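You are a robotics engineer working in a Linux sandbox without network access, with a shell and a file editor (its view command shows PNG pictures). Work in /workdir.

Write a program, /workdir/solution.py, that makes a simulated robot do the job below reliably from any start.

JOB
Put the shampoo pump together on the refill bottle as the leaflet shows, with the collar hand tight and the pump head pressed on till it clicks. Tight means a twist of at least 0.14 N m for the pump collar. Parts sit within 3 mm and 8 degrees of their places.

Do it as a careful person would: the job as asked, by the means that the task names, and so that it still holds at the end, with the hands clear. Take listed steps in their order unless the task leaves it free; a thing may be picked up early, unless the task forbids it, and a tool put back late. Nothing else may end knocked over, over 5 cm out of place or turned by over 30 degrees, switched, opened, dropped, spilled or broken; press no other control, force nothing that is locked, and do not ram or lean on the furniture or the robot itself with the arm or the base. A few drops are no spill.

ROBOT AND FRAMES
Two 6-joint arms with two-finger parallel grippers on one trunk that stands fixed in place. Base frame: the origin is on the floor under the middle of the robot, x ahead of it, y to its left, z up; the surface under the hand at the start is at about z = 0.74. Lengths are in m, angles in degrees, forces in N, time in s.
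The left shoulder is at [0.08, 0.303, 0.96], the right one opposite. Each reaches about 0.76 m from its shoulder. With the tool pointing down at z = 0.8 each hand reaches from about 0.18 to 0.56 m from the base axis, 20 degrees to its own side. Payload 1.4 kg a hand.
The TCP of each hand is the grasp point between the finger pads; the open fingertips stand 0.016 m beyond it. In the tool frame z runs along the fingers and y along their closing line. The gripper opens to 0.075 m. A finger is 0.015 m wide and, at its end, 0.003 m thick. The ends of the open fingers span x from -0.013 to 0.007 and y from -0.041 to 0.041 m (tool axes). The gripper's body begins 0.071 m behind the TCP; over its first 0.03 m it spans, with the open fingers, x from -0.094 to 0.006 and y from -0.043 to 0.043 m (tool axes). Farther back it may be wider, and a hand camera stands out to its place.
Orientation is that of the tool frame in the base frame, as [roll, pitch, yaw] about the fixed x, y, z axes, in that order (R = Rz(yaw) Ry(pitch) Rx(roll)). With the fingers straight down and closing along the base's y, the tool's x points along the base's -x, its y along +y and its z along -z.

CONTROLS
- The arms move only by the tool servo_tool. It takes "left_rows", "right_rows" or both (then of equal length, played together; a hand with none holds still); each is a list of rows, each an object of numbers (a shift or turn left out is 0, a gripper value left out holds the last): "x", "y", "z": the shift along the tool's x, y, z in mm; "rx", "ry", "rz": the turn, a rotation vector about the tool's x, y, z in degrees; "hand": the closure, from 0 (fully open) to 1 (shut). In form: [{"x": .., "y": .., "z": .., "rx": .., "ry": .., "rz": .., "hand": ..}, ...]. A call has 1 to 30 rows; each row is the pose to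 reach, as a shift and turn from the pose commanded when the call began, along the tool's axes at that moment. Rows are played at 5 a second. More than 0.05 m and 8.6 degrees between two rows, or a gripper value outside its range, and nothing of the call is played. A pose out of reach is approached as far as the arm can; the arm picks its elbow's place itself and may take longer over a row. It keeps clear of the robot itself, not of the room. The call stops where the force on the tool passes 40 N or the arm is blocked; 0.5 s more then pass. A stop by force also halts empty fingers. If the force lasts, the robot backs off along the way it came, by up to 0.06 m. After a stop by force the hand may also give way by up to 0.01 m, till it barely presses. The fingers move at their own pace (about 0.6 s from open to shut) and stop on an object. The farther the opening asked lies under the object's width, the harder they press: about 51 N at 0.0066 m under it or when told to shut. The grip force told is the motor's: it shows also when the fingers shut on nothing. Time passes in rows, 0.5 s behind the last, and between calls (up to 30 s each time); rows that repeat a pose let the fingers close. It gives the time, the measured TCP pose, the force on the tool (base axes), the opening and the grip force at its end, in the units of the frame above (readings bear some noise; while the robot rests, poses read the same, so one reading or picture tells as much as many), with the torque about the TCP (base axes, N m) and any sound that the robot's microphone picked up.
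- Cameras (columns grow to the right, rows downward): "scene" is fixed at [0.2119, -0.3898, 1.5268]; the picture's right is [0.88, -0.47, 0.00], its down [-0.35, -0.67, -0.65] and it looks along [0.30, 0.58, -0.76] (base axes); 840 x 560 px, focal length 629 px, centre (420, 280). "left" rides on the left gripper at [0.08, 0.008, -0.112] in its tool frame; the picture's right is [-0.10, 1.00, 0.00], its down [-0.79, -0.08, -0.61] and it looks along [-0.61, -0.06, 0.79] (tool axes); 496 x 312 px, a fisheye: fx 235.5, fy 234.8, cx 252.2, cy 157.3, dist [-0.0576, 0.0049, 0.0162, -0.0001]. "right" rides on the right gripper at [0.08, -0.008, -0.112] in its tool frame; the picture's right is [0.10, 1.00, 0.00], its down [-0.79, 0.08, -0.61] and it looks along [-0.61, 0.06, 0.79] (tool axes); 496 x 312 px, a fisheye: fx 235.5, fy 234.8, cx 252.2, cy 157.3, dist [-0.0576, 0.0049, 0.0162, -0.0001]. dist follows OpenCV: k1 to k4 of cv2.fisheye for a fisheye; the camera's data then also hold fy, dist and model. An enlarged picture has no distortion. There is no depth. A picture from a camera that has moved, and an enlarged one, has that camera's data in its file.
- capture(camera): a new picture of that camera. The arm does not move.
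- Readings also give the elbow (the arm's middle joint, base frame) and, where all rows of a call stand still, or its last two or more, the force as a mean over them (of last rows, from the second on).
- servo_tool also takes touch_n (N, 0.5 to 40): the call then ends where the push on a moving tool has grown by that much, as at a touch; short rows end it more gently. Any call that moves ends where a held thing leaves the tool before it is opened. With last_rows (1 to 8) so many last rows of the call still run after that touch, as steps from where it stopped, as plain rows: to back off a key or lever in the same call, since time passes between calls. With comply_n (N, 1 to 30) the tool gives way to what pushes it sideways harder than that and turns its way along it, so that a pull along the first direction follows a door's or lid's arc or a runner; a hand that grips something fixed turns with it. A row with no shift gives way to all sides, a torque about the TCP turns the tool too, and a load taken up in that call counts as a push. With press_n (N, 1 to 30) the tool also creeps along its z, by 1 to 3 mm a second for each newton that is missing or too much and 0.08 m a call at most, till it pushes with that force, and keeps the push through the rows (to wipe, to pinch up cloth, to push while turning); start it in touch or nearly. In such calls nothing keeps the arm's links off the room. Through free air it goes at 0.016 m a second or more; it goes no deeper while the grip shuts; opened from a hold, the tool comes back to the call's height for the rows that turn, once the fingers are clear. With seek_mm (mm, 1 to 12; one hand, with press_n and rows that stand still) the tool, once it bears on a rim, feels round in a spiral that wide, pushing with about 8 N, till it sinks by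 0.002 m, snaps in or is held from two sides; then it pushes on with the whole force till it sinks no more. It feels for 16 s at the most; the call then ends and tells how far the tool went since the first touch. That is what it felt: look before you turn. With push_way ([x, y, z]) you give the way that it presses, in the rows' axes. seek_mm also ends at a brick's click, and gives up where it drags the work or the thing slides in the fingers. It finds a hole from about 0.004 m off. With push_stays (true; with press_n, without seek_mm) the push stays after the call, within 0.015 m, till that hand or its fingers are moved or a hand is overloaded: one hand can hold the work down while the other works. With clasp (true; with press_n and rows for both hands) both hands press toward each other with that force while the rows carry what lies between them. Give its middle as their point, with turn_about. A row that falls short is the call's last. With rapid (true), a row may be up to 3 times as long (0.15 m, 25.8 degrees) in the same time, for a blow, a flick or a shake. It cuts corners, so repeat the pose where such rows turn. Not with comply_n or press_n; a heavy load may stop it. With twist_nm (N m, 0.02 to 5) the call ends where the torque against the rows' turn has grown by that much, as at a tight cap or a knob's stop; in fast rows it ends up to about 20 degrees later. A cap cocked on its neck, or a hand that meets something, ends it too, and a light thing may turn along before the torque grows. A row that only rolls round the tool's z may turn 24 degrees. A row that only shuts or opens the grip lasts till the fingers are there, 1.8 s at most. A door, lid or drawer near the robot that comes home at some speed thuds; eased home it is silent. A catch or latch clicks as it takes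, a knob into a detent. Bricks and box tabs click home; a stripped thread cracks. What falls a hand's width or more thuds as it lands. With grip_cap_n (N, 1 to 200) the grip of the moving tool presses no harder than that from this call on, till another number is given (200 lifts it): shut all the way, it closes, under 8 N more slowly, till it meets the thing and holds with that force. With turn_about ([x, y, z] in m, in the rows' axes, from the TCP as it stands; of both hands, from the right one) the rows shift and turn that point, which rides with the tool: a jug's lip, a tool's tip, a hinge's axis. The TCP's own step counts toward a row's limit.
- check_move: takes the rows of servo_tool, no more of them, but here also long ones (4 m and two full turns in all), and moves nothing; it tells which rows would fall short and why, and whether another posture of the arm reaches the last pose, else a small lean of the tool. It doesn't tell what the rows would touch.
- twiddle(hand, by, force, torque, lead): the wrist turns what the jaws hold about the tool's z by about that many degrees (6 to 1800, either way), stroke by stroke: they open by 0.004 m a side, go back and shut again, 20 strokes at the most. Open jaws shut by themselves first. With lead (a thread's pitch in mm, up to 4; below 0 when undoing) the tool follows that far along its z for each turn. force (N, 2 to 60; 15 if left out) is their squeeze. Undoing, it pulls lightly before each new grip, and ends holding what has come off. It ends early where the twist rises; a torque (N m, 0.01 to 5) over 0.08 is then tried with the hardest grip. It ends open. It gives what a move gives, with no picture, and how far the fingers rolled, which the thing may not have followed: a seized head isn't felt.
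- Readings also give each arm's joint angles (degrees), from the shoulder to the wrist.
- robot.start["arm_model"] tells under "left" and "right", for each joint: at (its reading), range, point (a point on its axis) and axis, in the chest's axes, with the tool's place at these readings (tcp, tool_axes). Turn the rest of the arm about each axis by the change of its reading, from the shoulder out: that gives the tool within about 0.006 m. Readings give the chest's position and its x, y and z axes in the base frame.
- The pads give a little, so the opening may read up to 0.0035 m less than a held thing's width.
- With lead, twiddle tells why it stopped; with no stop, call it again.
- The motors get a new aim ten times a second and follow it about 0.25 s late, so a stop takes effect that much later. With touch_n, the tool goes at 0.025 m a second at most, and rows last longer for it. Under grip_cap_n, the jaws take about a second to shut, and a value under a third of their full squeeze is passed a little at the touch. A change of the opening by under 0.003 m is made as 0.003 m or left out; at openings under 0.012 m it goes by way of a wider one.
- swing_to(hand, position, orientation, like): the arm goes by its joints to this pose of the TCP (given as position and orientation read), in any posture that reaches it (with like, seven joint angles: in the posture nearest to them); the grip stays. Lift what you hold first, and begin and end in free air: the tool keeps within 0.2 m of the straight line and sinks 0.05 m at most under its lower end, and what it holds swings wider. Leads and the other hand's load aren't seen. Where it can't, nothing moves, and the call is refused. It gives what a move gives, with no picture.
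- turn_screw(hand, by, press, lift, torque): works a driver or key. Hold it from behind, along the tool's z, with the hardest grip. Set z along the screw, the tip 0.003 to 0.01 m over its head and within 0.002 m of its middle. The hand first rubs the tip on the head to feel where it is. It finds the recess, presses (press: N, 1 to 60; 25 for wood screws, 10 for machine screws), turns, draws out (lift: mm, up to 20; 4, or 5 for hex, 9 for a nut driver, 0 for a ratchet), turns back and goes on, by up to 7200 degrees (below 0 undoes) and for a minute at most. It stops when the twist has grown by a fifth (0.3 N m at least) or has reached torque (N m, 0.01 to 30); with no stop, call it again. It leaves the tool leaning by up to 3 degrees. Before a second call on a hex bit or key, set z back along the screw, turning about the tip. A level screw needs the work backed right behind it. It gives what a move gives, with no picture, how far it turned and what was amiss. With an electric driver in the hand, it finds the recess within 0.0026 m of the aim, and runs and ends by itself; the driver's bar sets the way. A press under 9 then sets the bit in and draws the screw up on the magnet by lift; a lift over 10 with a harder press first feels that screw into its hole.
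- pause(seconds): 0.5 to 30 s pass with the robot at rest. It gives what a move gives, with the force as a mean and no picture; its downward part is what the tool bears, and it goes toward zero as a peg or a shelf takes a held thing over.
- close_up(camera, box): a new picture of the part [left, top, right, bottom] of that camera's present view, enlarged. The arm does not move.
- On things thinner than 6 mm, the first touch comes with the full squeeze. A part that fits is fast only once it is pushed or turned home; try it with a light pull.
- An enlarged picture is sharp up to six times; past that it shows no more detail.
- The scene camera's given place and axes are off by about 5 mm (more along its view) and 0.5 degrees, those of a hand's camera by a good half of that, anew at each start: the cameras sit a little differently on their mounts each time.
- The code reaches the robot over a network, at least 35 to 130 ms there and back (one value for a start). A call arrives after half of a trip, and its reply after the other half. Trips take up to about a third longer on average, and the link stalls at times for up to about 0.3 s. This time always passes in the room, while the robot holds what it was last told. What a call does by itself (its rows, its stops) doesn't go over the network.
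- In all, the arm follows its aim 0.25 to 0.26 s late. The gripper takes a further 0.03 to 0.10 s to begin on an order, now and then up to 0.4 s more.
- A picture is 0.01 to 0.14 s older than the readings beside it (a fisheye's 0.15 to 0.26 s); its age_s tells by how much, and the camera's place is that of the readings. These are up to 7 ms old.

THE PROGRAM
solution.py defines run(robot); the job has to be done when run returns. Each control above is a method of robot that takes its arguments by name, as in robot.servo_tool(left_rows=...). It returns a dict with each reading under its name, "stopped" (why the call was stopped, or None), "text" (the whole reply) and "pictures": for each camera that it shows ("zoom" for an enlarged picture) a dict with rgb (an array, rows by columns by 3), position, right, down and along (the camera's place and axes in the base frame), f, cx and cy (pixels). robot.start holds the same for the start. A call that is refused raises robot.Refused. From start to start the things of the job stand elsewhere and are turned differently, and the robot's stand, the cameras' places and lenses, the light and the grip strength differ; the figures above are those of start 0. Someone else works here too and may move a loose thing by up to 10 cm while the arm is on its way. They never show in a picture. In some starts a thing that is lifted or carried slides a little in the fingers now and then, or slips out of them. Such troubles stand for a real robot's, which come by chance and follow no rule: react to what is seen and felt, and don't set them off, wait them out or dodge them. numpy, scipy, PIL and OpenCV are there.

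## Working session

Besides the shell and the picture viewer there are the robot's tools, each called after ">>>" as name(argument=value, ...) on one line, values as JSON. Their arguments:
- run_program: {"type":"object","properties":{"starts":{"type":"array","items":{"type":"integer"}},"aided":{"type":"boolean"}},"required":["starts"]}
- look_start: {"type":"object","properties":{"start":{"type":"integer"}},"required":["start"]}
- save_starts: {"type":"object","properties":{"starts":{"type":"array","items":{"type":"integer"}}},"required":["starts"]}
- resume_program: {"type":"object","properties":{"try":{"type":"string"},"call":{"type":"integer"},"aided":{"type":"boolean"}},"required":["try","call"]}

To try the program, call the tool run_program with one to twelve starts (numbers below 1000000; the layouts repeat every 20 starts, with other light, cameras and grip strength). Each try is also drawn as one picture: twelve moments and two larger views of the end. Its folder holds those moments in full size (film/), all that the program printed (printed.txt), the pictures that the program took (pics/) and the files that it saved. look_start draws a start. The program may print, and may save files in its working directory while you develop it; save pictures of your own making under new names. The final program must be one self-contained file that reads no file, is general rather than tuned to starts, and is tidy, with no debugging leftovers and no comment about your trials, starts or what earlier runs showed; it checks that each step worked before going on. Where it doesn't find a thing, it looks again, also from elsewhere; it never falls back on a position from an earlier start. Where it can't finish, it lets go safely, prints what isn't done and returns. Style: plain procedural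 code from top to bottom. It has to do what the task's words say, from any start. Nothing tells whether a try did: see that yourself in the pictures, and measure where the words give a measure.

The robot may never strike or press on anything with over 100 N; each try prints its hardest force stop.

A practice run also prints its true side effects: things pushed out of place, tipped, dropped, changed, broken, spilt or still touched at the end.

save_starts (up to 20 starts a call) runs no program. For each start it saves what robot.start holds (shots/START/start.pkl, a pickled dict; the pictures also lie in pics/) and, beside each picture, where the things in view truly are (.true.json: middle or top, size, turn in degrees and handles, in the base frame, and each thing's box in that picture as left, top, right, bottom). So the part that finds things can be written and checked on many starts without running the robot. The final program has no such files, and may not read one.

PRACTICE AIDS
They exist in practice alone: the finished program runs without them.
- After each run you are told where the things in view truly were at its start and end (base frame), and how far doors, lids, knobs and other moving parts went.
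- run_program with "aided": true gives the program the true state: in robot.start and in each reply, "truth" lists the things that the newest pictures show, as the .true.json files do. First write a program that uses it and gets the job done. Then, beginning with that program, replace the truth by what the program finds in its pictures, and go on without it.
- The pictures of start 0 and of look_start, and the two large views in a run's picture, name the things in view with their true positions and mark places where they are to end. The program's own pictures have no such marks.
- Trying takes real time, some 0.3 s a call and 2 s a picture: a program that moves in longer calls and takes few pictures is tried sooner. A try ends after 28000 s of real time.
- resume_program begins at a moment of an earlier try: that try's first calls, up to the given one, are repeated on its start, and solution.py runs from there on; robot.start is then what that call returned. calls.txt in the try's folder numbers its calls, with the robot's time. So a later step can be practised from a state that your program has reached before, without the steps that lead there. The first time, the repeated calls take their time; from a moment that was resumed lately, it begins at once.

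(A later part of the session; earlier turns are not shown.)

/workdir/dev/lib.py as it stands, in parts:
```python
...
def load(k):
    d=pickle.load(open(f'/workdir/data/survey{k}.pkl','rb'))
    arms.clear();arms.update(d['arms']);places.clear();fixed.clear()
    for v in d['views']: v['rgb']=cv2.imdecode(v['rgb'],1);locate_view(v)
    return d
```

View /workdir/pics/v.png

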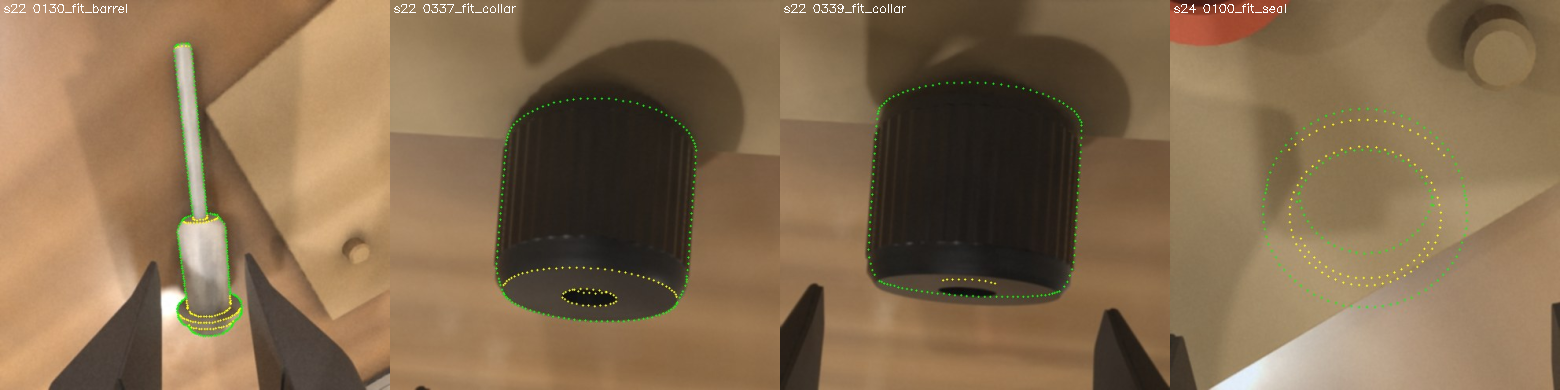

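```bash
cd /workdir; for k in 20 22 25 29 33 36; do echo "== $k"; awk '/put_on_the_collar/{f=1} f' runs/015_start$k/log.txt | awk '/tighten_the_collar/{exit} {print}' | grep -E "hold|stroke|TRUTH collar|inspect|PROBLEM" | sed -E 's/TRUTH collar (\[[^]]*\]) tilt ([0-9]*) yaw ([-0-9.]*) z (\[[^]]*\]).*/T \1 t\2 y\3 \4/; s/inspect collar/I/; s/the twist on the .*grew[^,;]*/TW/' | cut -c1-120 | paste - - - | sed -E 's/\t[0-9]+ [0-9]+s/ |/g' | cut -c1-250 | tail -12; done
```

```text
== 20
783 1170s I 0.75 <[ -0.    0.1 112.8] z[ 0. -0.  1.] y0> |    T [379.  -9. 866.] t0 y-1.00 [108. 144.] | stroke stopped in row 3 (left hand): the torque grew by the amount asked; the commanded pose is now the measur
791 1178s I 0.74 <[  0.1   0.2 112.9] z[ 0. -0.  1.] y0> |    T [379.  -9. 866.] t0 y0.00 [108. 144.] | stroke stopped in row 3 (left hand): the torque grew by the amount asked; the commanded pose is now the measur
799 1186s I 0.74 <[ -0.    0.  112.6] z[ 0. -0.  1.] y0> |    T [379.  -9. 866.] t0 y0.00 [108. 144.] | stroke stopped in row 3 (left hand): the torque grew by the amount asked; the commanded pose is now the measur
807 1194s I 0.74 <[ -0.    0.  112.5] z[ 0. -0.  1.] y0> |    T [379.  -9. 866.] t0 y-1.00 [108. 144.] | stroke stopped in row 3 (left hand): the torque grew by the amount asked; the commanded pose is now the measur
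815 1201s I 0.77 <[  0.1   0.1 112.5] z[ 0.01 -0.    1.  ] y0> |    T [379.  -9. 866.] t0 y1.00 [108. 144.] | stroke stopped in row 3 (left hand): the torque grew by the amount asked; the commanded pose is now the measur
823 1209s I 0.73 <[ -0.    0.  112.3] z[ 0.01 -0.    1.  ] y0> |    T [379.  -9. 866.] t0 y-1.00 [108. 144.] | stroke stopped in row 4 (left hand): the torque grew by the amount asked; the commanded pose is now the measur
831 1217s I 0.76 <[  0.    0.  112.3] z[ 0. -0.  1.] y0> |    T [379.  -9. 866.] t0 y0.00 [108. 144.] | stroke stopped in row 3 (left hand): the torque grew by the amount asked; the commanded pose is now the measur
839 1225s I 0.77 <[  0.1   0.1 112.2] z[ 0.01 -0.    1.  ] y0> |    T [378.  -8. 866.] t0 y0.00 [108. 144.] | stroke stopped in row 4 (left hand): the torque grew by the amount asked; the commanded pose is now the measur
847 1233s I 0.73 <[  0.1   0.  112.7] z[ 0.01 -0.    1.  ] y0> |    T [379.  -9. 866.] t0 y2.00 [108. 144.] | stroke stopped in row 3 (left hand): the torque grew by the amount asked; the commanded pose is now the measur
855 1241s I 0.76 <[  0.1  -0.  112.1] z[ 0. -0.  1.] y0> |    T [378.  -8. 866.] t0 y0.00 [108. 144.] | stroke stopped in row 3 (left hand): the torque grew by the amount asked; the commanded pose is now the measur
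863 1249s I 0.73 <[  0.1  -0.  112. ] z[ 0. -0.  1.] y0> |    T [378.  -8. 866.] t0 y0.00 [108. 144.]	    stops = stops + 1 if stroke(robot, hand, start, end) else 0
  File "solution.py", line 2044, in stroke		
== 22
474 945s stroke None [-0.07, 0.09, 0.09] [3.10, 1.70, 4.10] -69.67 | I 0.72 <[  0.2  -0.2 112.3] z[ 0. -0.  1.] y0> |    T [377.  10. 871.] t0 y25.00 [113. 148.]
482 966s stroke None [-0.13, 0.07, 0.05] [3.20, 2.00, 4.60] -69.89 | I 0.74 <[  0.2  -0.3 111.9] z[ 0. -0.  1.] y0> |    T [377.  10. 870.] t0 y-35.00 [112. 148.]
490 988s stroke None [-0.10, 0.18, 0.07] [4.60, 1.80, 4.90] -69.89 | I 0.74 <[  0.3  -1.  111.2] z[ 0. -0.  1.] y0> |    T [377.  10. 870.] t0 y-95.00 [112. 147.]
498 1009s stroke None [0.01, 0.01, 0.10] [3.40, 1.70, 4.00] -69.49 | I 0.69 <[  0.3  -0.3 110.8] z[ 0. -0.  1.] y0> |    T [377.  10. 869.] t0 y-155.00 [111. 147.]
506 1033s stroke None [0.00, -0.02, 0.04] [3.20, 1.70, 2.60] -69.68 | I 0.72 <[  0.4  -1.  110.2] z[ 0.   -0.01  1.  ] y0> |    T [377.  10. 869.] t0 y145.00 [111. 146.]
514 1054s stroke None [-0.01, 0.00, 0.08] [2.20, 1.70, 3.00] -69.78 | I 0.73 <[  0.   -0.2 109.8] z[ 0. -0.  1.] y-0> |    T [377.  10. 868.] t0 y86.00 [110. 146.]
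522 1076s stroke None [-0.08, 0.07, 0.10] [3.10, 1.70, 4.10] -69.39 | I 0.69 <[  0.1  -0.4 109.5] z[ 0.   -0.01  1.  ] y0> |    T [377.  10. 868.] t0 y26.00 [110. 145.]
530 1098s stroke None [-0.18, 0.12, 0.07] [5.60, 3.60, 3.00] -69.67 | I 0.77 <[  0.2  -0.4 109. ] z[ 0.01 -0.    1.  ] y0> |    T [377.  10. 867.] t0 y-34.00 [109. 145.]
538 1119s stroke None [-0.14, 0.20, 0.07] [4.90, 3.90, 4.20] -69.89 | I 0.73 <[  0.2  -1.  108.5] z[ 0.01 -0.    1.  ] y0> |    T [377.  10. 867.] t0 y-94.00 [109. 144.]
546 1141s stroke None [-0.19, 0.14, 0.13] [4.40, 3.40, 4.30] -69.20 | I 0.75 <[  0.1  -1.  108.1] z[ 0. -0.  1.] y0> |    T [377.  10. 866.] t0 y-149.00 [108. 144.]
555 1162s stroke stopped in row 4 (right hand): the torque grew by the amount asked; the commanded pose is now the measu | I 0.69 <[  0.3  -1.  107.8] z[ 0.   -0.01  1.  ] y0> |    T [377.  10. 866.] t0 y-154.00 [108. 144.]
563 1179s stroke stopped in row 5 (right hand): the torque grew by the amount asked; the commanded pose is now the measu | I 0.75 <[  0.4  -0.9 107.8] z[ 0.   -0.01  1.  ] y0> |    T [377.  10. 866.] t0 y-157.00 [108. 144.]
== 25
504 800s stroke stopped in row 7 (left hand): the torque grew by the amount asked; the commanded pose is now the measure | I 0.73 <[ -0.2  -0.3 113.5] z[-0.   -0.01  1.  ] y-0> |    T [385.   2. 869.] t0 y165.00 [111. 147.]
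512 810s stroke stopped in row 5 (left hand): the torque grew by the amount asked; the commanded pose is now the measure | I 0.72 <[ -0.2  -0.2 113.5] z[-0.   -0.01  1.  ] y0> |    T [385.   2. 869.] t0 y152.00 [111. 147.]
520 818s stroke stopped in row 4 (left hand): the torque grew by the amount asked; the commanded pose is now the measure | I 0.70 <[ -0.3  -0.3 113.6] z[-0.   -0.01  1.  ] y-0> |    T [385.   2. 869.] t0 y144.00 [111. 147.]
528 827s stroke stopped in row 5 (left hand): the torque grew by the amount asked; the commanded pose is now the measure | I 0.75 <[ -0.3  -0.3 113.3] z[-0.   -0.01  1.  ] y-0> |    T [385.   2. 869.] t0 y131.00 [111. 147.]
536 836s stroke stopped in row 4 (left hand): the torque grew by the amount asked; the commanded pose is now the measure | I 0.74 <[ -0.2  -0.2 113.2] z[-0.   -0.01  1.  ] y-0> |    T [385.   2. 869.] t0 y122.00 [111. 147.]
543 846s stroke None [-0.05, -0.08, 0.07] [-3.40, 2.90, 1.90] 10.51 | I 0.76 <[ -0.1  -0.2 112.9] z[-0.   -0.01  1.  ] y0> |    T [385.   2. 868.] t0 y62.00 [110. 146.]
552 858s stroke stopped in row 6 (left hand): the torque grew by the amount asked; the commanded pose is now the measure | I 0.75 <[ -0.4  -0.3 112.6] z[-0.   -0.01  1.  ] y0> |    T [385.   2. 868.] t0 y41.00 [110. 146.]
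560 867s stroke stopped in row 3 (left hand): the torque grew by the amount asked; the commanded pose is now the measure | I 0.74 <[ -0.2  -0.2 112.3] z[ 0.   -0.01  1.  ] y0> |    T [385.   3. 868.] t0 y31.00 [110. 146.]
568 876s stroke stopped in row 4 (left hand): the torque grew by the amount asked; the commanded pose is now the measure | I 0.74 <[ -0.3  -0.3 112.3] z[-0.   -0.01  1.  ] y0> |    T [385.   3. 868.] t0 y21.00 [110. 146.]
576 885s stroke stopped in row 6 (left hand): the torque grew by the amount asked; the commanded pose is now the measure | I 0.79 <[ -0.2  -0.3 111.9] z[ 0.   -0.01  1.  ] y0> |    T [385.   3. 868.] t0 y-4.00 [110. 145.]
584 895s stroke stopped in row 5 (left hand): the torque grew by the amount asked; the commanded pose is now the measure | I 0.74 <[ -0.2  -0.2 111.8] z[-0.   -0.01  1.  ] y0> |    T [385.   3. 868.] t0 y-17.00 [110. 145.]
592 905s stroke stopped in row 8 (left hand): the torque grew by the amount asked; the commanded pose is now the measure | I 0.74 <[ -0.2  -0.3 111.4] z[-0.   -0.01  1.  ] y-0> |    T [385.   3. 867.] t0 y-52.00 [109. 145.]
== 29
335 578s stroke None [-0.10, 0.16, 0.07] [4.10, 1.30, 4.90] -70.16 | I 0.82 <[ -0.5   0.3 116. ] z[-0.01 -0.    1.  ] y-0> |    T [394.   1. 872.] t0 y49.00 [114. 150.]
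343 591s stroke None [-0.10, 0.08, 0.08] [3.50, 2.90, 4.30] -70.16 | I 0.84 <[ -0.3   0.5 115.6] z[-0. -0.  1.] y-0> |    T [393.   1. 871.] t0 y-22.00 [113. 149.]
351 604s stroke None [-0.10, 0.13, 0.09] [4.30, 1.90, 4.90] -69.94 | I 0.81 <[ -0.6   0.1 115.2] z[-0.01 -0.01  1.  ] y-0> |    T [394.   1. 871.] t0 y-91.00 [113. 148.]
359 616s stroke None [-0.14, 0.04, 0.06] [3.40, 1.90, 4.00] -69.74 | I 0.82 <[ -0.7   0.  114.2] z[-0.01 -0.01  1.  ] y-0> |    T [394.   1. 870.] t0 y-161.00 [112. 148.]
367 629s stroke None [-0.01, 0.07, 0.06] [2.90, 0.60, 4.80] -69.95 | I 0.82 <[ -0.5   0.1 113.8] z[-0.01 -0.01  1.  ] y-0> |    T [394.   1. 869.] t0 y128.00 [112. 147.]
375 642s stroke None [-0.14, 0.21, 0.03] [3.50, 1.60, 5.20] -70.04 | I 0.87 <[ -0.6   0.2 113.4] z[-0.01 -0.01  1.  ] y-0> |    T [393.   1. 869.] t0 y57.00 [111. 147.]
383 656s stroke None [-0.13, 0.20, 0.03] [4.10, 2.10, 4.40] -70.24 | I 0.85 <[ -0.4   0.4 113.2] z[-0.01 -0.01  1.  ] y-0> |    T [393.   1. 868.] t0 y-13.00 [110. 146.]
391 668s stroke None [-0.11, 0.04, 0.06] [3.80, 1.60, 4.60] -70.04 | I 0.85 <[ -0.2   0.6 112.5] z[-0.   -0.01  1.  ] y-0> |    T [393.   1. 868.] t0 y-84.00 [110. 146.]
399 681s stroke None [-0.07, 0.01, 0.09] [2.80, 2.60, 3.50] -69.65 | I 0.81 <[ -0.3   0.6 111.9] z[-0.   -0.01  1.  ] y-0> |    T [393.   0. 867.] t0 y-153.00 [109. 145.]
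407 694s stroke None [-0.06, 0.01, 0.06] [4.40, 1.70, 3.50] -69.85 | I 0.85 <[ -0.3   0.5 111. ] z[-0.01 -0.    1.  ] y-0> |    T [393.   1. 867.] t0 y138.00 [109. 144.]
416 706s stroke stopped in row 8 (right hand): the torque grew by the amount asked; the commanded pose is now the measur | I 0.87 <[ -0.2   0.5 111.1] z[-0. -0.  1.] y-0> |    T [393.   0. 866.] t0 y104.00 [108. 144.]
424 715s stroke stopped in row 3 (right hand): the torque grew by the amount asked; the commanded pose is now the measur | I 0.86 <[ -0.2   0.1 110.7] z[-0.01 -0.01  1.  ] y-0> |    T [393.   0. 866.] t0 y104.00 [108. 144.]
== 33
360 615s stroke None [-0.07, 0.01, 0.06] [0.10, 1.10, 1.90] 0.02 | I 0.75 <[ -0.2   0.2 113. ] z[-0.02 -0.01  1.  ] y0> |    T [391.   7. 871.] t0 y160.00 [114. 149.]
368 631s stroke None [-0.13, -0.03, 0.07] [1.40, -0.10, 2.90] 0.01 | I 0.75 <[ -0.3   0.1 112.5] z[-0.02 -0.01  1.  ] y0> |    T [391.   7. 871.] t0 y91.00 [113. 149.]
376 647s stroke None [-0.09, 0.08, 0.05] [3.90, -2.70, 4.80] 0.12 | I 0.74 <[ -0.3   0.4 111.7] z[-0.02 -0.01  1.  ] y0> |    T [391.   7. 870.] t0 y20.00 [112. 148.]
384 662s stroke None [0.02, -0.04, 0.04] [-4.00, 3.60, 1.00] 0.12 | I 0.75 <[ -0.2   0.2 111.3] z[-0.02 -0.01  1.  ] y0> |    T [391.   7. 870.] t0 y-49.00 [112. 147.]
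392 677s stroke None [-0.09, 0.02, -0.01] [-0.80, 0.70, 4.70] 0.02 | I 0.73 <[ -0.3   0.2 110.8] z[-0.02 -0.01  1.  ] y0> |    T [391.   7. 869.] t0 y-118.00 [111. 147.]
400 693s stroke None [-0.16, 0.09, 0.07] [1.50, -0.20, 4.20] 0.32 | I 0.73 <[ -0.2   0.2 110.1] z[-0.02 -0.01  1.  ] y0> |    T [391.   7. 868.] t0 y172.00 [111. 146.]
408 708s stroke None [-0.02, 0.04, 0.09] [1.60, 1.10, 2.60] 0.21 | I 0.76 <[ -0.2   0.1 109.4] z[-0.02 -0.01  1.  ] y0> |    T [391.   7. 868.] t0 y103.00 [110. 146.]
416 723s stroke None [-0.06, -0.05, 0.09] [-3.60, 4.70, 1.50] 0.22 | I 0.76 <[ -0.2   0.1 108.7] z[-0.02 -0.01  1.  ] y0> |    T [391.   7. 867.] t0 y33.00 [110. 145.]
425 736s stroke stopped in row 5 (left hand): the torque grew by the amount asked; the commanded pose is now the measure | I 0.75 <[ -0.2   0.1 108.5] z[-0.02 -0.01  1.  ] y0> |    T [391.   7. 867.] t0 y19.00 [109. 145.]
432 747s stroke None [-0.04, 0.04, 0.02] [3.30, -1.40, 5.30] -0.08 | I 0.76 <[ -0.3   0.2 107.6] z[-0.02 -0.01  1.  ] y0> |    T [391.   7. 867.] t0 y-49.00 [109. 144.]
441 760s stroke stopped in row 6 (left hand): the torque grew by the amount asked; the commanded pose is now the measure | I 0.70 <[ -0.3   0.2 107.4] z[-0.02 -0.01  1.  ] y0> |    T [391.   7. 866.] t0 y-74.00 [109. 144.]
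449 770s stroke stopped in row 5 (left hand): the torque grew by the amount asked; the commanded pose is now the measure | I 0.77 <[ -0.3   0.2 107.4] z[-0.02 -0.01  1.  ] y0> |    T [391.   7. 866.] t0 y-94.00 [108. 144.]
== 36
355 622s stroke None [0.10, -0.04, -0.01] [3.90, 2.10, 2.60] -69.68 | I 0.79 <[ -0.3   1.3 111.9] z[ 0. -0.  1.] y0> |    T [400.   4. 872.] t0 y-86.00 [114. 149.]
363 636s stroke None [0.02, 0.00, 0.09] [3.50, 1.20, 4.60] -69.74 | I 0.82 <[ -0.2   1.2 111.5] z[ 0. -0.  1.] y0> |    T [400.   5. 871.] t0 y-156.00 [113. 149.]
371 650s stroke None [-0.03, 0.00, 0.08] [3.90, 0.40, 5.70] -69.43 | I 0.78 <[ -0.4   1.7 110.9] z[ 0. -0.  1.] y0> |    T [400.   4. 871.] t0 y134.00 [113. 148.]
379 665s stroke None [0.07, -0.07, 0.05] [2.70, 1.00, 4.00] -69.45 | I 0.75 <[ -0.2   1.4 110.2] z[ 0.01 -0.    1.  ] y0> |    T [400.   5. 870.] t0 y65.00 [112. 148.]
387 680s stroke None [0.00, 0.03, 0.08] [3.30, 1.00, 3.40] -69.75 | I 0.82 <[ -0.3   1.7 109.4] z[ 0. -0.  1.] y0> |    T [400.   5. 869.] t0 y-5.00 [112. 147.]
395 693s stroke None [-0.03, -0.02, 0.07] [2.70, 1.60, 4.10] -69.42 | I 0.81 <[ -0.4   1.7 109.2] z[ 0. -0.  1.] y0> |    T [400.   5. 869.] t0 y-75.00 [111. 147.]
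403 709s stroke None [0.06, -0.08, 0.07] [3.80, 2.20, 4.10] -69.34 | I 0.77 <[ -0.2   1.3 108.7] z[ 0.01 -0.01  1.  ] y0> |    T [400.   5. 868.] t0 y-144.00 [110. 146.]
411 723s stroke None [0.05, 0.01, 0.05] [3.10, 2.00, 3.70] -69.63 | I 0.76 <[ -0.1   1.2 108.1] z[ 0.01 -0.01  1.  ] y0> |    T [401.   5. 868.] t0 y147.00 [110. 146.]
419 738s stroke None [0.07, -0.14, 0.08] [2.30, 1.70, 3.60] -69.23 | I 0.82 <[ -0.2   1.5 107.5] z[ 0.01 -0.    1.  ] y0> |    T [400.   5. 867.] t0 y77.00 [109. 145.]
427 753s stroke None [0.01, 0.04, 0.08] [3.60, 1.40, 3.50] -69.83 | I 0.83 <[ -0.5   1.9 107.1] z[0.   0.01 1.  ] y0> |    T [399.   4. 867.] t1 y6.00 [109. 145.]
436 766s stroke stopped in row 5 (right hand): the torque grew by the amount asked; the commanded pose is now the measur | I 0.78 <[ -0.1   1.2 107. ] z[0.01 0.   1.  ] y0> |    T [400.   6. 866.] t1 y-15.00 [108. 145.]
444 774s stroke stopped in row 3 (right hand): the torque grew by the amount asked; the commanded pose is now the measur | I 0.78 <[ -0.2   1.2 107. ] z[0.01 0.   1.  ] y0> |    T [400.   5. 866.] t0 y-18.00 [108. 144.]
```

```bash
cd /workdir; for k in 25 33 22 29 36 20; do echo "== $k"; grep -E " stroke | hold " runs/015_start$k/log.txt | sed -E 's/stopped in (row [0-9]*) .*measured one/STOP \1/' | cut -c1-110 | head -24 | paste - - ; done; ls runs/015_start33; grep -i -A12 "collar" runs/015_start33/*.txt | grep -v "log.txt\|calls.txt" | head -20
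```

```text
== 25
295 510s hold 14.00 [right, <[ 8.3  4.2 84.9] z[-0.85 -0.43 -0.29] y-153>, 57.20, 75.00] 70.00 10.00	311 549s stroke None [-0.04, 0.01, 0.06] [-2.60, 2.80, 2.10] 10.61
320 562s stroke STOP row 7 [-0.21, -0.21, -0.10] [3.00, -2.00, 2.20] 40.91	328 572s stroke STOP row 7 [-0.19, -0.09, -0.06] [3.60, -1.80, 2.70] 38.21
336 582s stroke STOP row 8 [-0.23, -0.14, -0.07] [4.20, -2.50, 2.10] 37.11	344 592s stroke STOP row 5 [-0.11, -0.25, -0.11] [3.50, -1.70, 3.30] 54.81
352 601s stroke STOP row 4 [-0.18, -0.24, -0.04] [3.00, -1.60, 2.90] 58.51	360 612s stroke STOP row 11 [-0.26, -0.14, -0.11] [3.50, -1.30, 4.00] 20.42
368 626s stroke STOP row 10 [-0.16, -0.14, -0.06] [1.80, -1.40, 2.30] 17.31	375 638s stroke None [0.05, 0.03, 0.04] [-1.20, 1.70, 2.90] 10.22
384 650s stroke STOP row 5 [-0.16, -0.21, -0.09] [2.80, -1.10, 2.40] 52.11	391 661s stroke None [-0.14, -0.07, 0.04] [-2.20, 4.10, 2.60] 10.41
399 674s stroke None [-0.02, -0.01, 0.06] [-3.90, 4.00, 2.80] 10.31	408 686s stroke STOP row 5 [-0.28, -0.29, -0.09] [-1.40, 1.10, 1.30] 48.31
416 696s stroke STOP row 7 [-0.17, -0.27, -0.06] [3.00, -1.90, 3.50] 41.50	424 706s stroke STOP row 6 [-0.22, -0.26, -0.06] [3.50, -1.50, 2.30] 44.50
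432 715s stroke STOP row 4 [-0.12, -0.17, -0.04] [2.40, -1.40, 2.70] 57.90	440 724s stroke STOP row 5 [-0.13, -0.29, -0.11] [1.90, -0.90, 3.00] 53.91
448 733s stroke STOP row 5 [-0.12, -0.17, -0.07] [3.40, -2.50, 2.80] 55.31	456 742s stroke STOP row 5 [-0.15, -0.22, -0.11] [1.40, -1.40, 1.90] 54.31
464 751s stroke STOP row 5 [-0.17, -0.29, -0.05] [2.40, -1.60, 1.70] 59.31	472 760s stroke STOP row 7 [-0.23, -0.25, -0.12] [2.90, -2.40, 2.70] 41.61
480 770s stroke STOP row 6 [-0.01, -0.04, -0.09] [0.70, 0.60, 0.30] 45.00	488 781s stroke STOP row 6 [-0.15, -0.31, -0.08] [2.00, -1.60, 1.80] 44.40
== 33
296 485s hold 15.00 [right, <[ 9.2 -0.9 79.9] z[-0.95  0.09 -0.29] y175>, 57.20, 75.00] 70.00 0.00	312 527s stroke None [-0.23, -0.15, 0.05] [-5.60, 5.40, 1.30] 0.12
321 541s stroke STOP row 11 [-0.11, -0.10, -0.08] [3.10, -1.90, 2.90] 13.80	328 556s stroke None [-0.19, 0.03, 0.01] [0.30, 0.50, 3.20] 0.03
336 570s stroke None [-0.23, -0.05, 0.06] [-6.20, 5.30, 1.70] -0.09	345 585s stroke STOP row 11 [-0.12, -0.05, -0.05] [0.70, -0.80, 2.70] 14.91
352 599s stroke None [-0.10, 0.09, 0.01] [1.10, 1.50, 3.20] -0.08	360 615s stroke None [-0.07, 0.01, 0.06] [0.10, 1.10, 1.90] 0.02
368 631s stroke None [-0.13, -0.03, 0.07] [1.40, -0.10, 2.90] 0.01	376 647s stroke None [-0.09, 0.08, 0.05] [3.90, -2.70, 4.80] 0.12
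384 662s stroke None [0.02, -0.04, 0.04] [-4.00, 3.60, 1.00] 0.12	392 677s stroke None [-0.09, 0.02, -0.01] [-0.80, 0.70, 4.70] 0.02
400 693s stroke None [-0.16, 0.09, 0.07] [1.50, -0.20, 4.20] 0.32	408 708s stroke None [-0.02, 0.04, 0.09] [1.60, 1.10, 2.60] 0.21
416 723s stroke None [-0.06, -0.05, 0.09] [-3.60, 4.70, 1.50] 0.22	425 736s stroke STOP row 5 [-0.11, -0.16, -0.04] [2.30, -1.90, 2.10] 55.59
432 747s stroke None [-0.04, 0.04, 0.02] [3.30, -1.40, 5.30] -0.08	441 760s stroke STOP row 6 [-0.14, -0.20, -0.09] [0.30, -0.20, 3.20] 44.79
449 770s stroke STOP row 5 [-0.03, -0.13, -0.22] [0.20, -0.10, 3.10] 50.48	
== 22
395 736s hold 14.00 [left, <[ 9.1  1.8 84.9] z[-0.94 -0.18 -0.29] y-169>, 57.20, 75.00] 350.00 290.00	410 779s stroke None [0.07, -0.02, 0.09] [3.10, 2.20, 2.70] -69.48
418 801s stroke None [-0.03, 0.02, 0.08] [2.70, 0.60, 4.50] -69.50	426 823s stroke None [0.01, -0.07, 0.04] [2.60, 1.70, 3.90] -69.89
434 845s stroke None [-0.07, -0.02, 0.06] [2.70, 1.30, 4.20] -69.38	442 858s stroke None [-0.03, 0.01, 0.08] [1.70, 2.20, 4.10] -69.88
450 880s stroke None [-0.13, 0.05, 0.07] [3.60, 2.90, 4.50] -69.59	458 902s stroke None [-0.08, 0.00, 0.04] [3.90, 2.20, 4.60] -69.68
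466 924s stroke None [-0.08, 0.07, 0.10] [1.50, -1.10, 4.20] -69.69	474 945s stroke None [-0.07, 0.09, 0.09] [3.10, 1.70, 4.10] -69.67
482 966s stroke None [-0.13, 0.07, 0.05] [3.20, 2.00, 4.60] -69.89	490 988s stroke None [-0.10, 0.18, 0.07] [4.60, 1.80, 4.90] -69.89
498 1009s stroke None [0.01, 0.01, 0.10] [3.40, 1.70, 4.00] -69.49	506 1033s stroke None [0.00, -0.02, 0.04] [3.20, 1.70, 2.60] -69.68
514 1054s stroke None [-0.01, 0.00, 0.08] [2.20, 1.70, 3.00] -69.78	522 1076s stroke None [-0.08, 0.07, 0.10] [3.10, 1.70, 4.10] -69.39
530 1098s stroke None [-0.18, 0.12, 0.07] [5.60, 3.60, 3.00] -69.67	538 1119s stroke None [-0.14, 0.20, 0.07] [4.90, 3.90, 4.20] -69.89
546 1141s stroke None [-0.19, 0.14, 0.13] [4.40, 3.40, 4.30] -69.20	555 1162s stroke STOP row 4 [0.01, 0.01, -0.12] [-2.70, -1.10, 0.30] -20.39
563 1179s stroke STOP row 5 [-0.04, 0.04, -0.22] [-4.50, -2.30, -2.10] -23.90	
== 29
279 479s hold 14.91 [left, <[ 4.1  8.3 84.9] z[-0.42 -0.86 -0.29] y-116>, 57.20, 75.00] 360.00 290.00	295 515s stroke None [-0.04, 0.09, 0.04] [0.30, -1.00, 3.10] -69.97
303 528s stroke None [-0.05, 0.08, 0.03] [3.50, 2.60, 3.50] -70.27	311 541s stroke None [-0.10, 0.03, 0.02] [3.40, 2.40, 3.80] -69.78
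319 554s stroke None [-0.08, 0.13, 0.08] [0.90, -0.20, 3.90] -69.94	327 566s stroke None [-0.04, 0.09, 0.11] [2.60, 0.50, 2.70] -69.87
335 578s stroke None [-0.10, 0.16, 0.07] [4.10, 1.30, 4.90] -70.16	343 591s stroke None [-0.10, 0.08, 0.08] [3.50, 2.90, 4.30] -70.16
351 604s stroke None [-0.10, 0.13, 0.09] [4.30, 1.90, 4.90] -69.94	359 616s stroke None [-0.14, 0.04, 0.06] [3.40, 1.90, 4.00] -69.74
367 629s stroke None [-0.01, 0.07, 0.06] [2.90, 0.60, 4.80] -69.95	375 642s stroke None [-0.14, 0.21, 0.03] [3.50, 1.60, 5.20] -70.04
383 656s stroke None [-0.13, 0.20, 0.03] [4.10, 2.10, 4.40] -70.24	391 668s stroke None [-0.11, 0.04, 0.06] [3.80, 1.60, 4.60] -70.04
399 681s stroke None [-0.07, 0.01, 0.09] [2.80, 2.60, 3.50] -69.65	407 694s stroke None [-0.06, 0.01, 0.06] [4.40, 1.70, 3.50] -69.85
416 706s stroke STOP row 8 [-0.13, 0.08, -0.09] [-1.40, -1.20, -0.70] -35.12	424 715s stroke STOP row 3 [0.09, -0.12, -0.24] [-4.80, -4.00, -1.90] -2.16
== 36
299 514s hold 14.56 [left, <[-4.2  8.5 84.4] z[ 0.43 -0.87 -0.24] y-63>, 57.20, 75.00] 360.00 290.00	315 551s stroke None [-0.10, 0.06, 0.05] [1.50, 1.00, 3.40] -69.89
323 565s stroke None [-0.06, 0.07, 0.09] [3.90, 2.30, 4.90] -69.95	331 579s stroke None [-0.14, 0.11, 0.08] [2.80, 2.00, 4.50] -69.87
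339 593s stroke None [-0.18, 0.19, 0.07] [4.00, 2.00, 6.20] -69.58	347 608s stroke None [-0.09, 0.05, 0.07] [3.30, 1.40, 5.40] -69.63
355 622s stroke None [0.10, -0.04, -0.01] [3.90, 2.10, 2.60] -69.68	363 636s stroke None [0.02, 0.00, 0.09] [3.50, 1.20, 4.60] -69.74
371 650s stroke None [-0.03, 0.00, 0.08] [3.90, 0.40, 5.70] -69.43	379 665s stroke None [0.07, -0.07, 0.05] [2.70, 1.00, 4.00] -69.45
387 680s stroke None [0.00, 0.03, 0.08] [3.30, 1.00, 3.40] -69.75	395 693s stroke None [-0.03, -0.02, 0.07] [2.70, 1.60, 4.10] -69.42
403 709s stroke None [0.06, -0.08, 0.07] [3.80, 2.20, 4.10] -69.34	411 723s stroke None [0.05, 0.01, 0.05] [3.10, 2.00, 3.70] -69.63
419 738s stroke None [0.07, -0.14, 0.08] [2.30, 1.70, 3.60] -69.23	427 753s stroke None [0.01, 0.04, 0.08] [3.60, 1.40, 3.50] -69.83
436 766s stroke STOP row 5 [-0.07, 0.03, -0.18] [-3.00, -0.70, 0.70] -21.19	444 774s stroke STOP row 3 [0.08, -0.06, -0.19] [-5.20, -4.20, -2.80] -3.23
== 20
280 455s hold 13.50 [right, <[ 5.3  7.6 79.9] z[-0.55 -0.78 -0.29] y-125>, 57.20, 75.00] 70.00 0.00	296 502s stroke None [-0.13, -0.07, 0.07] [-2.60, 4.40, 1.50] 0.53
304 516s stroke None [-0.14, -0.10, 0.05] [-3.40, 3.60, 1.90] 0.61	312 530s stroke None [-0.17, -0.03, 0.05] [-3.10, 2.70, 2.60] 0.21
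320 545s stroke None [-0.11, -0.08, 0.06] [-3.60, 3.80, 2.70] 0.13	328 559s stroke None [-0.03, -0.06, 0.09] [-2.70, 2.70, 3.60] 0.32
336 573s stroke None [-0.08, 0.07, 0.04] [-2.80, 3.40, 3.40] 0.53	344 587s stroke None [0.06, 0.01, 0.10] [-0.60, 1.40, 5.00] 0.22
352 602s stroke None [-0.06, 0.11, 0.04] [-2.30, 3.30, 1.70] 0.73	360 616s stroke None [-0.05, -0.04, 0.04] [-1.60, 3.00, 3.20] 0.52
369 630s stroke STOP row 10 [-0.19, -0.13, -0.05] [2.80, -2.30, 2.90] 24.53	376 642s stroke None [0.07, -0.04, 0.07] [-2.80, 2.30, 3.20] 0.52
385 655s stroke STOP row 7 [-0.11, -0.19, -0.08] [1.00, -0.80, 2.50] 35.34	393 665s stroke STOP row 4 [-0.10, -0.23, -0.08] [3.20, -3.00, 4.20] 56.24
401 674s stroke STOP row 7 [-0.12, -0.16, -0.06] [1.50, -0.90, 1.90] 38.73	409 686s stroke STOP row 10 [-0.18, -0.12, -0.09] [1.50, -1.10, 2.80] 20.22
417 697s stroke STOP row 6 [-0.14, -0.23, -0.06] [3.90, -2.20, 3.00] 50.93	424 709s stroke None [-0.03, 0.01, 0.07] [-1.10, 2.10, 4.30] 0.33
433 723s stroke STOP row 12 [-0.22, -0.09, -0.09] [3.40, -3.40, 3.00] 11.34	441 734s stroke STOP row 5 [0.00, -0.07, -0.08] [4.70, -3.30, 2.00] 54.84
449 744s stroke STOP row 8 [-0.11, -0.06, -0.20] [2.80, -1.60, 3.00] 33.23	457 753s stroke STOP row 3 [0.02, -0.09, -0.24] [2.50, -0.90, 1.80] 62.83
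465 761s stroke STOP row 4 [0.08, -0.03, -0.12] [3.10, -2.70, 4.20] 63.24	473 777s stroke STOP row 3 [0.10, 0.11, -0.15] [4.30, -3.50, 3.30] 67.74
calls.txt
dyn.pkl
film
film.png
left_tips.pkl
log.txt
ov
pics
printed.txt
right_tips.pkl
solution.py
state_move_the_bottle_into_reach.pkl
state_put_on_the_ball.pkl
state_put_on_the_barrel.pkl
state_put_on_the_collar.pkl
state_put_on_the_head.pkl
state_put_on_the_piston.pkl
state_put_on_the_seal.pkl
state_put_on_the_spring.pkl
state_read_the_label.pkl
state_survey.pkl
state_tighten_the_collar.pkl
--
--
```

```bash
cd /workdir; for k in 33 36; do echo "== $k"; awk '/CHECKPOINT read_the_label/{f=1} f' runs/015_start$k/log.txt | grep -v "candidate\|compare" | sed -E 's/TRUTH //; s/age 0 //' | cut -c1-150 | grep -v "bottle \[.*tilt 0 yaw" | tail -48; done
```

```text
== 33
502 873s   lowered to 163.00 <[ -1.9   3.1 174. ] z[ 0.01 -0.01  1.  ] y-0> off 3.17 [1.30, 3.30, 7.70]
502 873s    head [396.  -5. 927.] tilt 3 yaw -75.00 z [173. 200.] 
505 875s   miss [-2.26 -2.63 -1.26] 0.77
512 885s   miss [1.55 0.36 4.24] 1.03
519 895s   miss [0.57 0.02 2.5 ] 0.74
522 899s   lowered to 163.00 <[  0.5   2.3 171.8] z[-0. -0.  1.] y-0> off 1.12 [0.40, 2.40, 4.60]
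522 899s    head [396.  -8. 925.] tilt 2 yaw -75.00 z [172. 198.] 
524 902s press 4 170.23 [-1.50, -2.50, 4.10] 26.60 
526 902s    head [395.  -9. 924.] tilt 1 yaw -75.00 z [172. 196.] 
526 902s    piston [391.   7. 890.] tilt 2 yaw 26.00 z [124. 175.] err [ 4.79 -0.07  3.19] tilt 2.11 
527 904s press 8 167.61 [0.50, 0.80, 10.80] 26.60 
529 904s    head [395.  -9. 922.] tilt 0 yaw -75.00 z [170. 195.] 
529 904s    piston [391.   7. 890.] tilt 1 yaw 26.00 z [124. 175.] err [ 4.79 -0.07  3.19] tilt 2.11 
530 905s press 12 164.97 [0.70, 1.80, 15.20] 26.60 
532 905s    head [395. -10. 921.] tilt 1 yaw -75.00 z [169. 193.] 
532 905s    piston [391.   6. 889.] tilt 3 yaw 26.00 z [124. 175.] err [4.79 0.93 4.19] tilt 2.11 
533 907s press 16 163.32 [0.00, 0.90, 20.20] 26.60 
535 907s    head [394. -11. 920.] tilt 1 yaw -76.00 z [168. 193.] 
535 907s    piston [391.   6. 889.] tilt 4 yaw 26.00 z [123. 175.] err [4.79 0.93 4.19] tilt 2.11 
536 908s    SAID servo_tool heard: snap
536 908s press 20 157.22 [0.00, 1.30, 22.30] 26.60 snap
538 908s    head [394. -11. 916.] tilt 0 yaw -75.00 z [164. 189.] 
538 908s    piston [390.   6. 889.] tilt 5 yaw 26.00 z [123. 175.] err [5.79 0.93 4.19] tilt 2.11 
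539 909s press 24 152.23 [0.70, 1.50, 28.60] 26.60 
541 909s    head [394. -11. 916.] tilt 1 yaw -75.00 z [164. 189.] 
541 909s    piston [390.   6. 889.] tilt 5 yaw 26.00 z [123. 175.] err [5.79 0.93 4.19] tilt 2.11 
542 911s press 28 150.74 [0.80, 0.60, 32.10] 26.60 
544 911s    head [394. -11. 916.] tilt 1 yaw -75.00 z [164. 188.] 
544 911s    piston [391.   6. 889.] tilt 5 yaw 26.00 z [123. 175.] err [4.79 0.93 4.19] tilt 2.11 
545 912s    SAID servo_tool stops so far: 1 | stopped in row 3 (right hand): the arm was blocked; the commanded pose is now the measured one
546 913s press 32 163.66 [0.10, 0.90, 5.50] 26.60 
548 913s    head [395. -10. 917.] tilt 1 yaw -75.00 z [165. 189.] 
548 913s    piston [391.   6. 890.] tilt 4 yaw 26.00 z [124. 176.] err [4.79 0.93 3.19] tilt 2.11 
549 914s    SAID servo_tool stops so far: 1
551 914s    head [395. -10. 917.] tilt 1 yaw -75.00 z [164. 190.] 
551 914s    piston [391.   7. 890.] tilt 4 yaw 26.00 z [124. 176.] err [ 4.79 -0.07  3.19] tilt 2.11 
552 915s    SAID servo_tool stops so far: 1
553 916s    SAID pause stops so far: 1
554 918s    SAID servo_tool stops so far: 1
556 918s inspect head 0.74 <[  3.2  -1.4 164. ] z[ 0.07 -0.06  1.  ] y2>
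556 918s inspect head 0.74 <[  3.3  -1.3 164. ] z[ 0.07 -0.06  1.  ] y2>
556 918s    head [393. -13. 916.] tilt 6 yaw -75.00 z [161. 191.] err [ 4.77 -0.21  2.3 ] tilt 5.62 
556 918s CHECKPOINT put_on_the_head
559 923s    SAID servo_tool stops so far: 1
560 926s    SAID servo_tool stops so far: 1
561 928s    SAID servo_tool stops so far: 1
562 932s    SAID servo_tool stops so far: 1
562 932s real 6231.11 cpu 191.00
== 36
473 844s refit head 0.76 [-0.41 -0.04 -0.45 -0.73  0.83 -0.66]
474 846s at grasp [ 2.12  0.84  1.62  0.45 -0.2  -0.05]
475 848s gripped 26.80 23.90
478 858s watch True 15 [  1.59  29.95  90.47  62.48  17.53 -40.97] 0.55
480 858s   miss [-0.79 -2.56 -8.42] 0.71
483 860s   miss [ 1.11 -1.94  1.49] 0.20
490 870s   miss [-1.37  0.12  0.36] 0.41
493 874s   lowered to 163.00 <[ -0.9   3.3 170.1] z[ 0.01 -0.02  1.  ] y0> off 0.49 [1.60, 1.00, 5.60]
493 874s    head [406.  -8. 923.] tilt 3 yaw -83.00 z [170. 197.] 
493 874s    bottle [401.   6. 801.] tilt 1 yaw -83.00 z [  0. 123.] err [-1.18  0.98  1.37] tilt 0.00 
495 877s press 4 168.78 [-2.60, -1.60, 2.50] 26.80 
497 877s    head [403. -12. 923.] tilt 1 yaw -83.00 z [170. 196.] 
497 877s    piston [401.   5. 890.] tilt 1 yaw 128.00 z [125. 175.] err [1.22 2.85 0.14] tilt 1.11 
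498 878s press 8 166.36 [-1.30, -0.50, 9.60] 26.80 
500 878s    head [403. -13. 922.] tilt 1 yaw -83.00 z [170. 195.] 
500 878s    piston [401.   4. 890.] tilt 2 yaw 128.00 z [124. 175.] err [1.22 3.85 0.14] tilt 1.11 
501 880s press 12 164.10 [-0.20, 1.40, 15.80] 26.80 
503 880s    head [403. -13. 921.] tilt 1 yaw -83.00 z [169. 194.] 
503 880s    piston [401.   4. 890.] tilt 3 yaw 128.00 z [124. 175.] err [1.22 3.85 0.14] tilt 1.11 
504 881s    SAID servo_tool heard: snap
504 881s press 16 158.84 [0.20, 0.00, 17.60] 26.80 snap
506 881s    head [402. -15. 917.] tilt 1 yaw -83.00 z [164. 189.] 
506 881s    piston [400.   3. 889.] tilt 6 yaw 128.00 z [123. 175.] err [2.22 4.85 1.14] tilt 1.11 
507 882s press 20 154.83 [-1.80, -1.10, 22.60] 26.80 
509 882s    head [402. -15. 916.] tilt 1 yaw -83.00 z [164. 189.] 
509 882s    piston [401.   3. 889.] tilt 6 yaw 128.00 z [123. 175.] err [1.22 4.85 1.14] tilt 1.11 
510 883s press 24 149.31 [-0.30, 0.60, 25.60] 26.80 
512 883s    head [402. -15. 916.] tilt 1 yaw -83.00 z [163. 188.] 
512 883s    piston [400.   3. 889.] tilt 7 yaw 128.00 z [123. 175.] err [2.22 4.85 1.14] tilt 1.11 
513 885s    SAID servo_tool stops so far: 1 | stopped in row 3 (right hand): the arm was blocked; the commanded pose is now the measured one
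514 886s press 28 163.58 [0.10, 1.20, 8.10] 26.80 
516 886s    head [402. -14. 917.] tilt 1 yaw -83.00 z [164. 189.] 
516 886s    piston [401.   4. 890.] tilt 5 yaw 128.00 z [124. 176.] err [1.22 3.85 0.14] tilt 1.11 
517 887s    SAID servo_tool stops so far: 1
519 887s    head [403. -12. 917.] tilt 1 yaw -83.00 z [164. 190.] 
519 887s    piston [402.   6. 890.] tilt 5 yaw 128.00 z [124. 176.] err [0.22 1.85 0.14] tilt 1.11 
520 888s    SAID servo_tool stops so far: 1
521 889s    SAID pause stops so far: 1
522 891s    SAID servo_tool stops so far: 1
524 891s inspect head 0.68 <[  3.7   0.  163.8] z[ 0.07 -0.03  1.  ] y1>
524 891s inspect head 0.67 <[  3.9   0.1 163.7] z[ 0.06 -0.04  1.  ] y1>
524 891s    head [402. -16. 916.] tilt 5 yaw -83.00 z [161. 191.] err [-0.32  2.1  -1.77] tilt 4.32 
524 891s CHECKPOINT put_on_the_head
527 896s    SAID servo_tool stops so far: 1
528 900s    SAID servo_tool stops so far: 1
529 902s    SAID servo_tool stops so far: 1
530 906s    SAID servo_tool stops so far: 1
530 906s real 5969.46 cpu 204.28
```

```bash
cd /workdir; ls shots/0 shots/0/pics 2>/dev/null; python3 - <<'E'
import json,glob
f=glob.glob('/workdir/shots/0/**/*scene*.true.json',recursive=True)[0]
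d=json.load(open(f))
print(json.dumps(d)[:2600])
E
grep -h "TRUTH piston" runs/01[135]_start*/log.txt | sed -E 's/age.*//' | awk '{print}' | grep "z \[12[345]" | awk '{for(i=1;i<=NF;i++) if($i=="tilt") t=$(i+1); printf "%s:%s ",$1,t} END{print ""}' | cut -c1-1500
```

```text
shots/0:
pics
start.pkl

shots/0/pics:
000_left.json
000_left.png
000_left.true.json
000_right.json
000_right.png
000_right.true.json
000_scene.json
000_scene.png
000_scene.true.json
{"time_s": 0.0, "things": [{"name": "refill bottle", "centre": [0.518, 0.146, 0.801], "size": [0.058, 0.058, 0.122], "yaw": -103.0, "tilt": 0, "foot_top_z": [0.74, 0.862], "box": [413, 249, 452, 324]}, {"name": "neck seal", "centre": [0.496, 0.26, 0.753], "size": [0.037, 0.037, 0.011], "yaw": 87.0, "tilt": 0, "foot_top_z": [0.748, 0.759], "box": [376, 252, 399, 271]}, {"name": "pump barrel", "centre": [0.58, 0.337, 0.759], "size": [0.037, 0.035, 0.131], "yaw": -163.0, "tilt": 83, "foot_top_z": [0.733, 0.784], "box": [380, 190, 438, 239]}, {"name": "pump spring", "centre": [0.511, 0.335, 0.763], "size": [0.018, 0.017, 0.03], "yaw": 21.0, "tilt": 0, "foot_top_z": [0.748, 0.778], "box": [370, 219, 382, 238]}, {"name": "piston", "centre": [0.471, -0.007, 0.773], "size": [0.018, 0.018, 0.05], "yaw": -134.0, "tilt": 0, "foot_top_z": [0.748, 0.798], "box": [448, 371, 461, 398]}, {"name": "pump collar", "centre": [0.505, -0.138, 0.766], "size": [0.046, 0.046, 0.036], "yaw": 87.0, "tilt": 0, "foot_top_z": [0.748, 0.783], "box": [509, 431, 548, 475]}, {"name": "pump head", "centre": [0.441, -0.161, 0.752], "size": [0.06, 0.028, 0.024], "yaw": -112.0, "tilt": 21, "foot_top_z": [0.729, 0.774], "box": [483, 470, 507, 520]}, {"name": "valve board", "centre": [0.515, 0.32, 0.78], "size": [0.17, 0.15, 0.08], "yaw": -90.0, "tilt": 0, "foot_top_z":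 [0.74, 0.82], "box": [338, 192, 440, 284]}, {"name": "plunger board", "centre": [0.523, -0.073, 0.748], "size": [0.16, 0.15, 0.016], "yaw": -103.0, "tilt": 0, "foot_top_z": [0.74, 0.756], "box": [443, 356, 585, 484]}]}
242:0 246:0 282:0 358:0 363:0 573:1 578:0 510:1 515:0 250:1 255:0 239:0 244:0 223:0 228:0 327:0 332:0 252:0 257:0 459:0 464:0 237:0 242:0 243:1 248:0 526:2 529:1 532:3 535:4 538:5 541:5 544:5 548:4 551:4 252:0 257:0 497:1 500:2 503:3 506:6 509:6 512:7 516:5 519:5 
```

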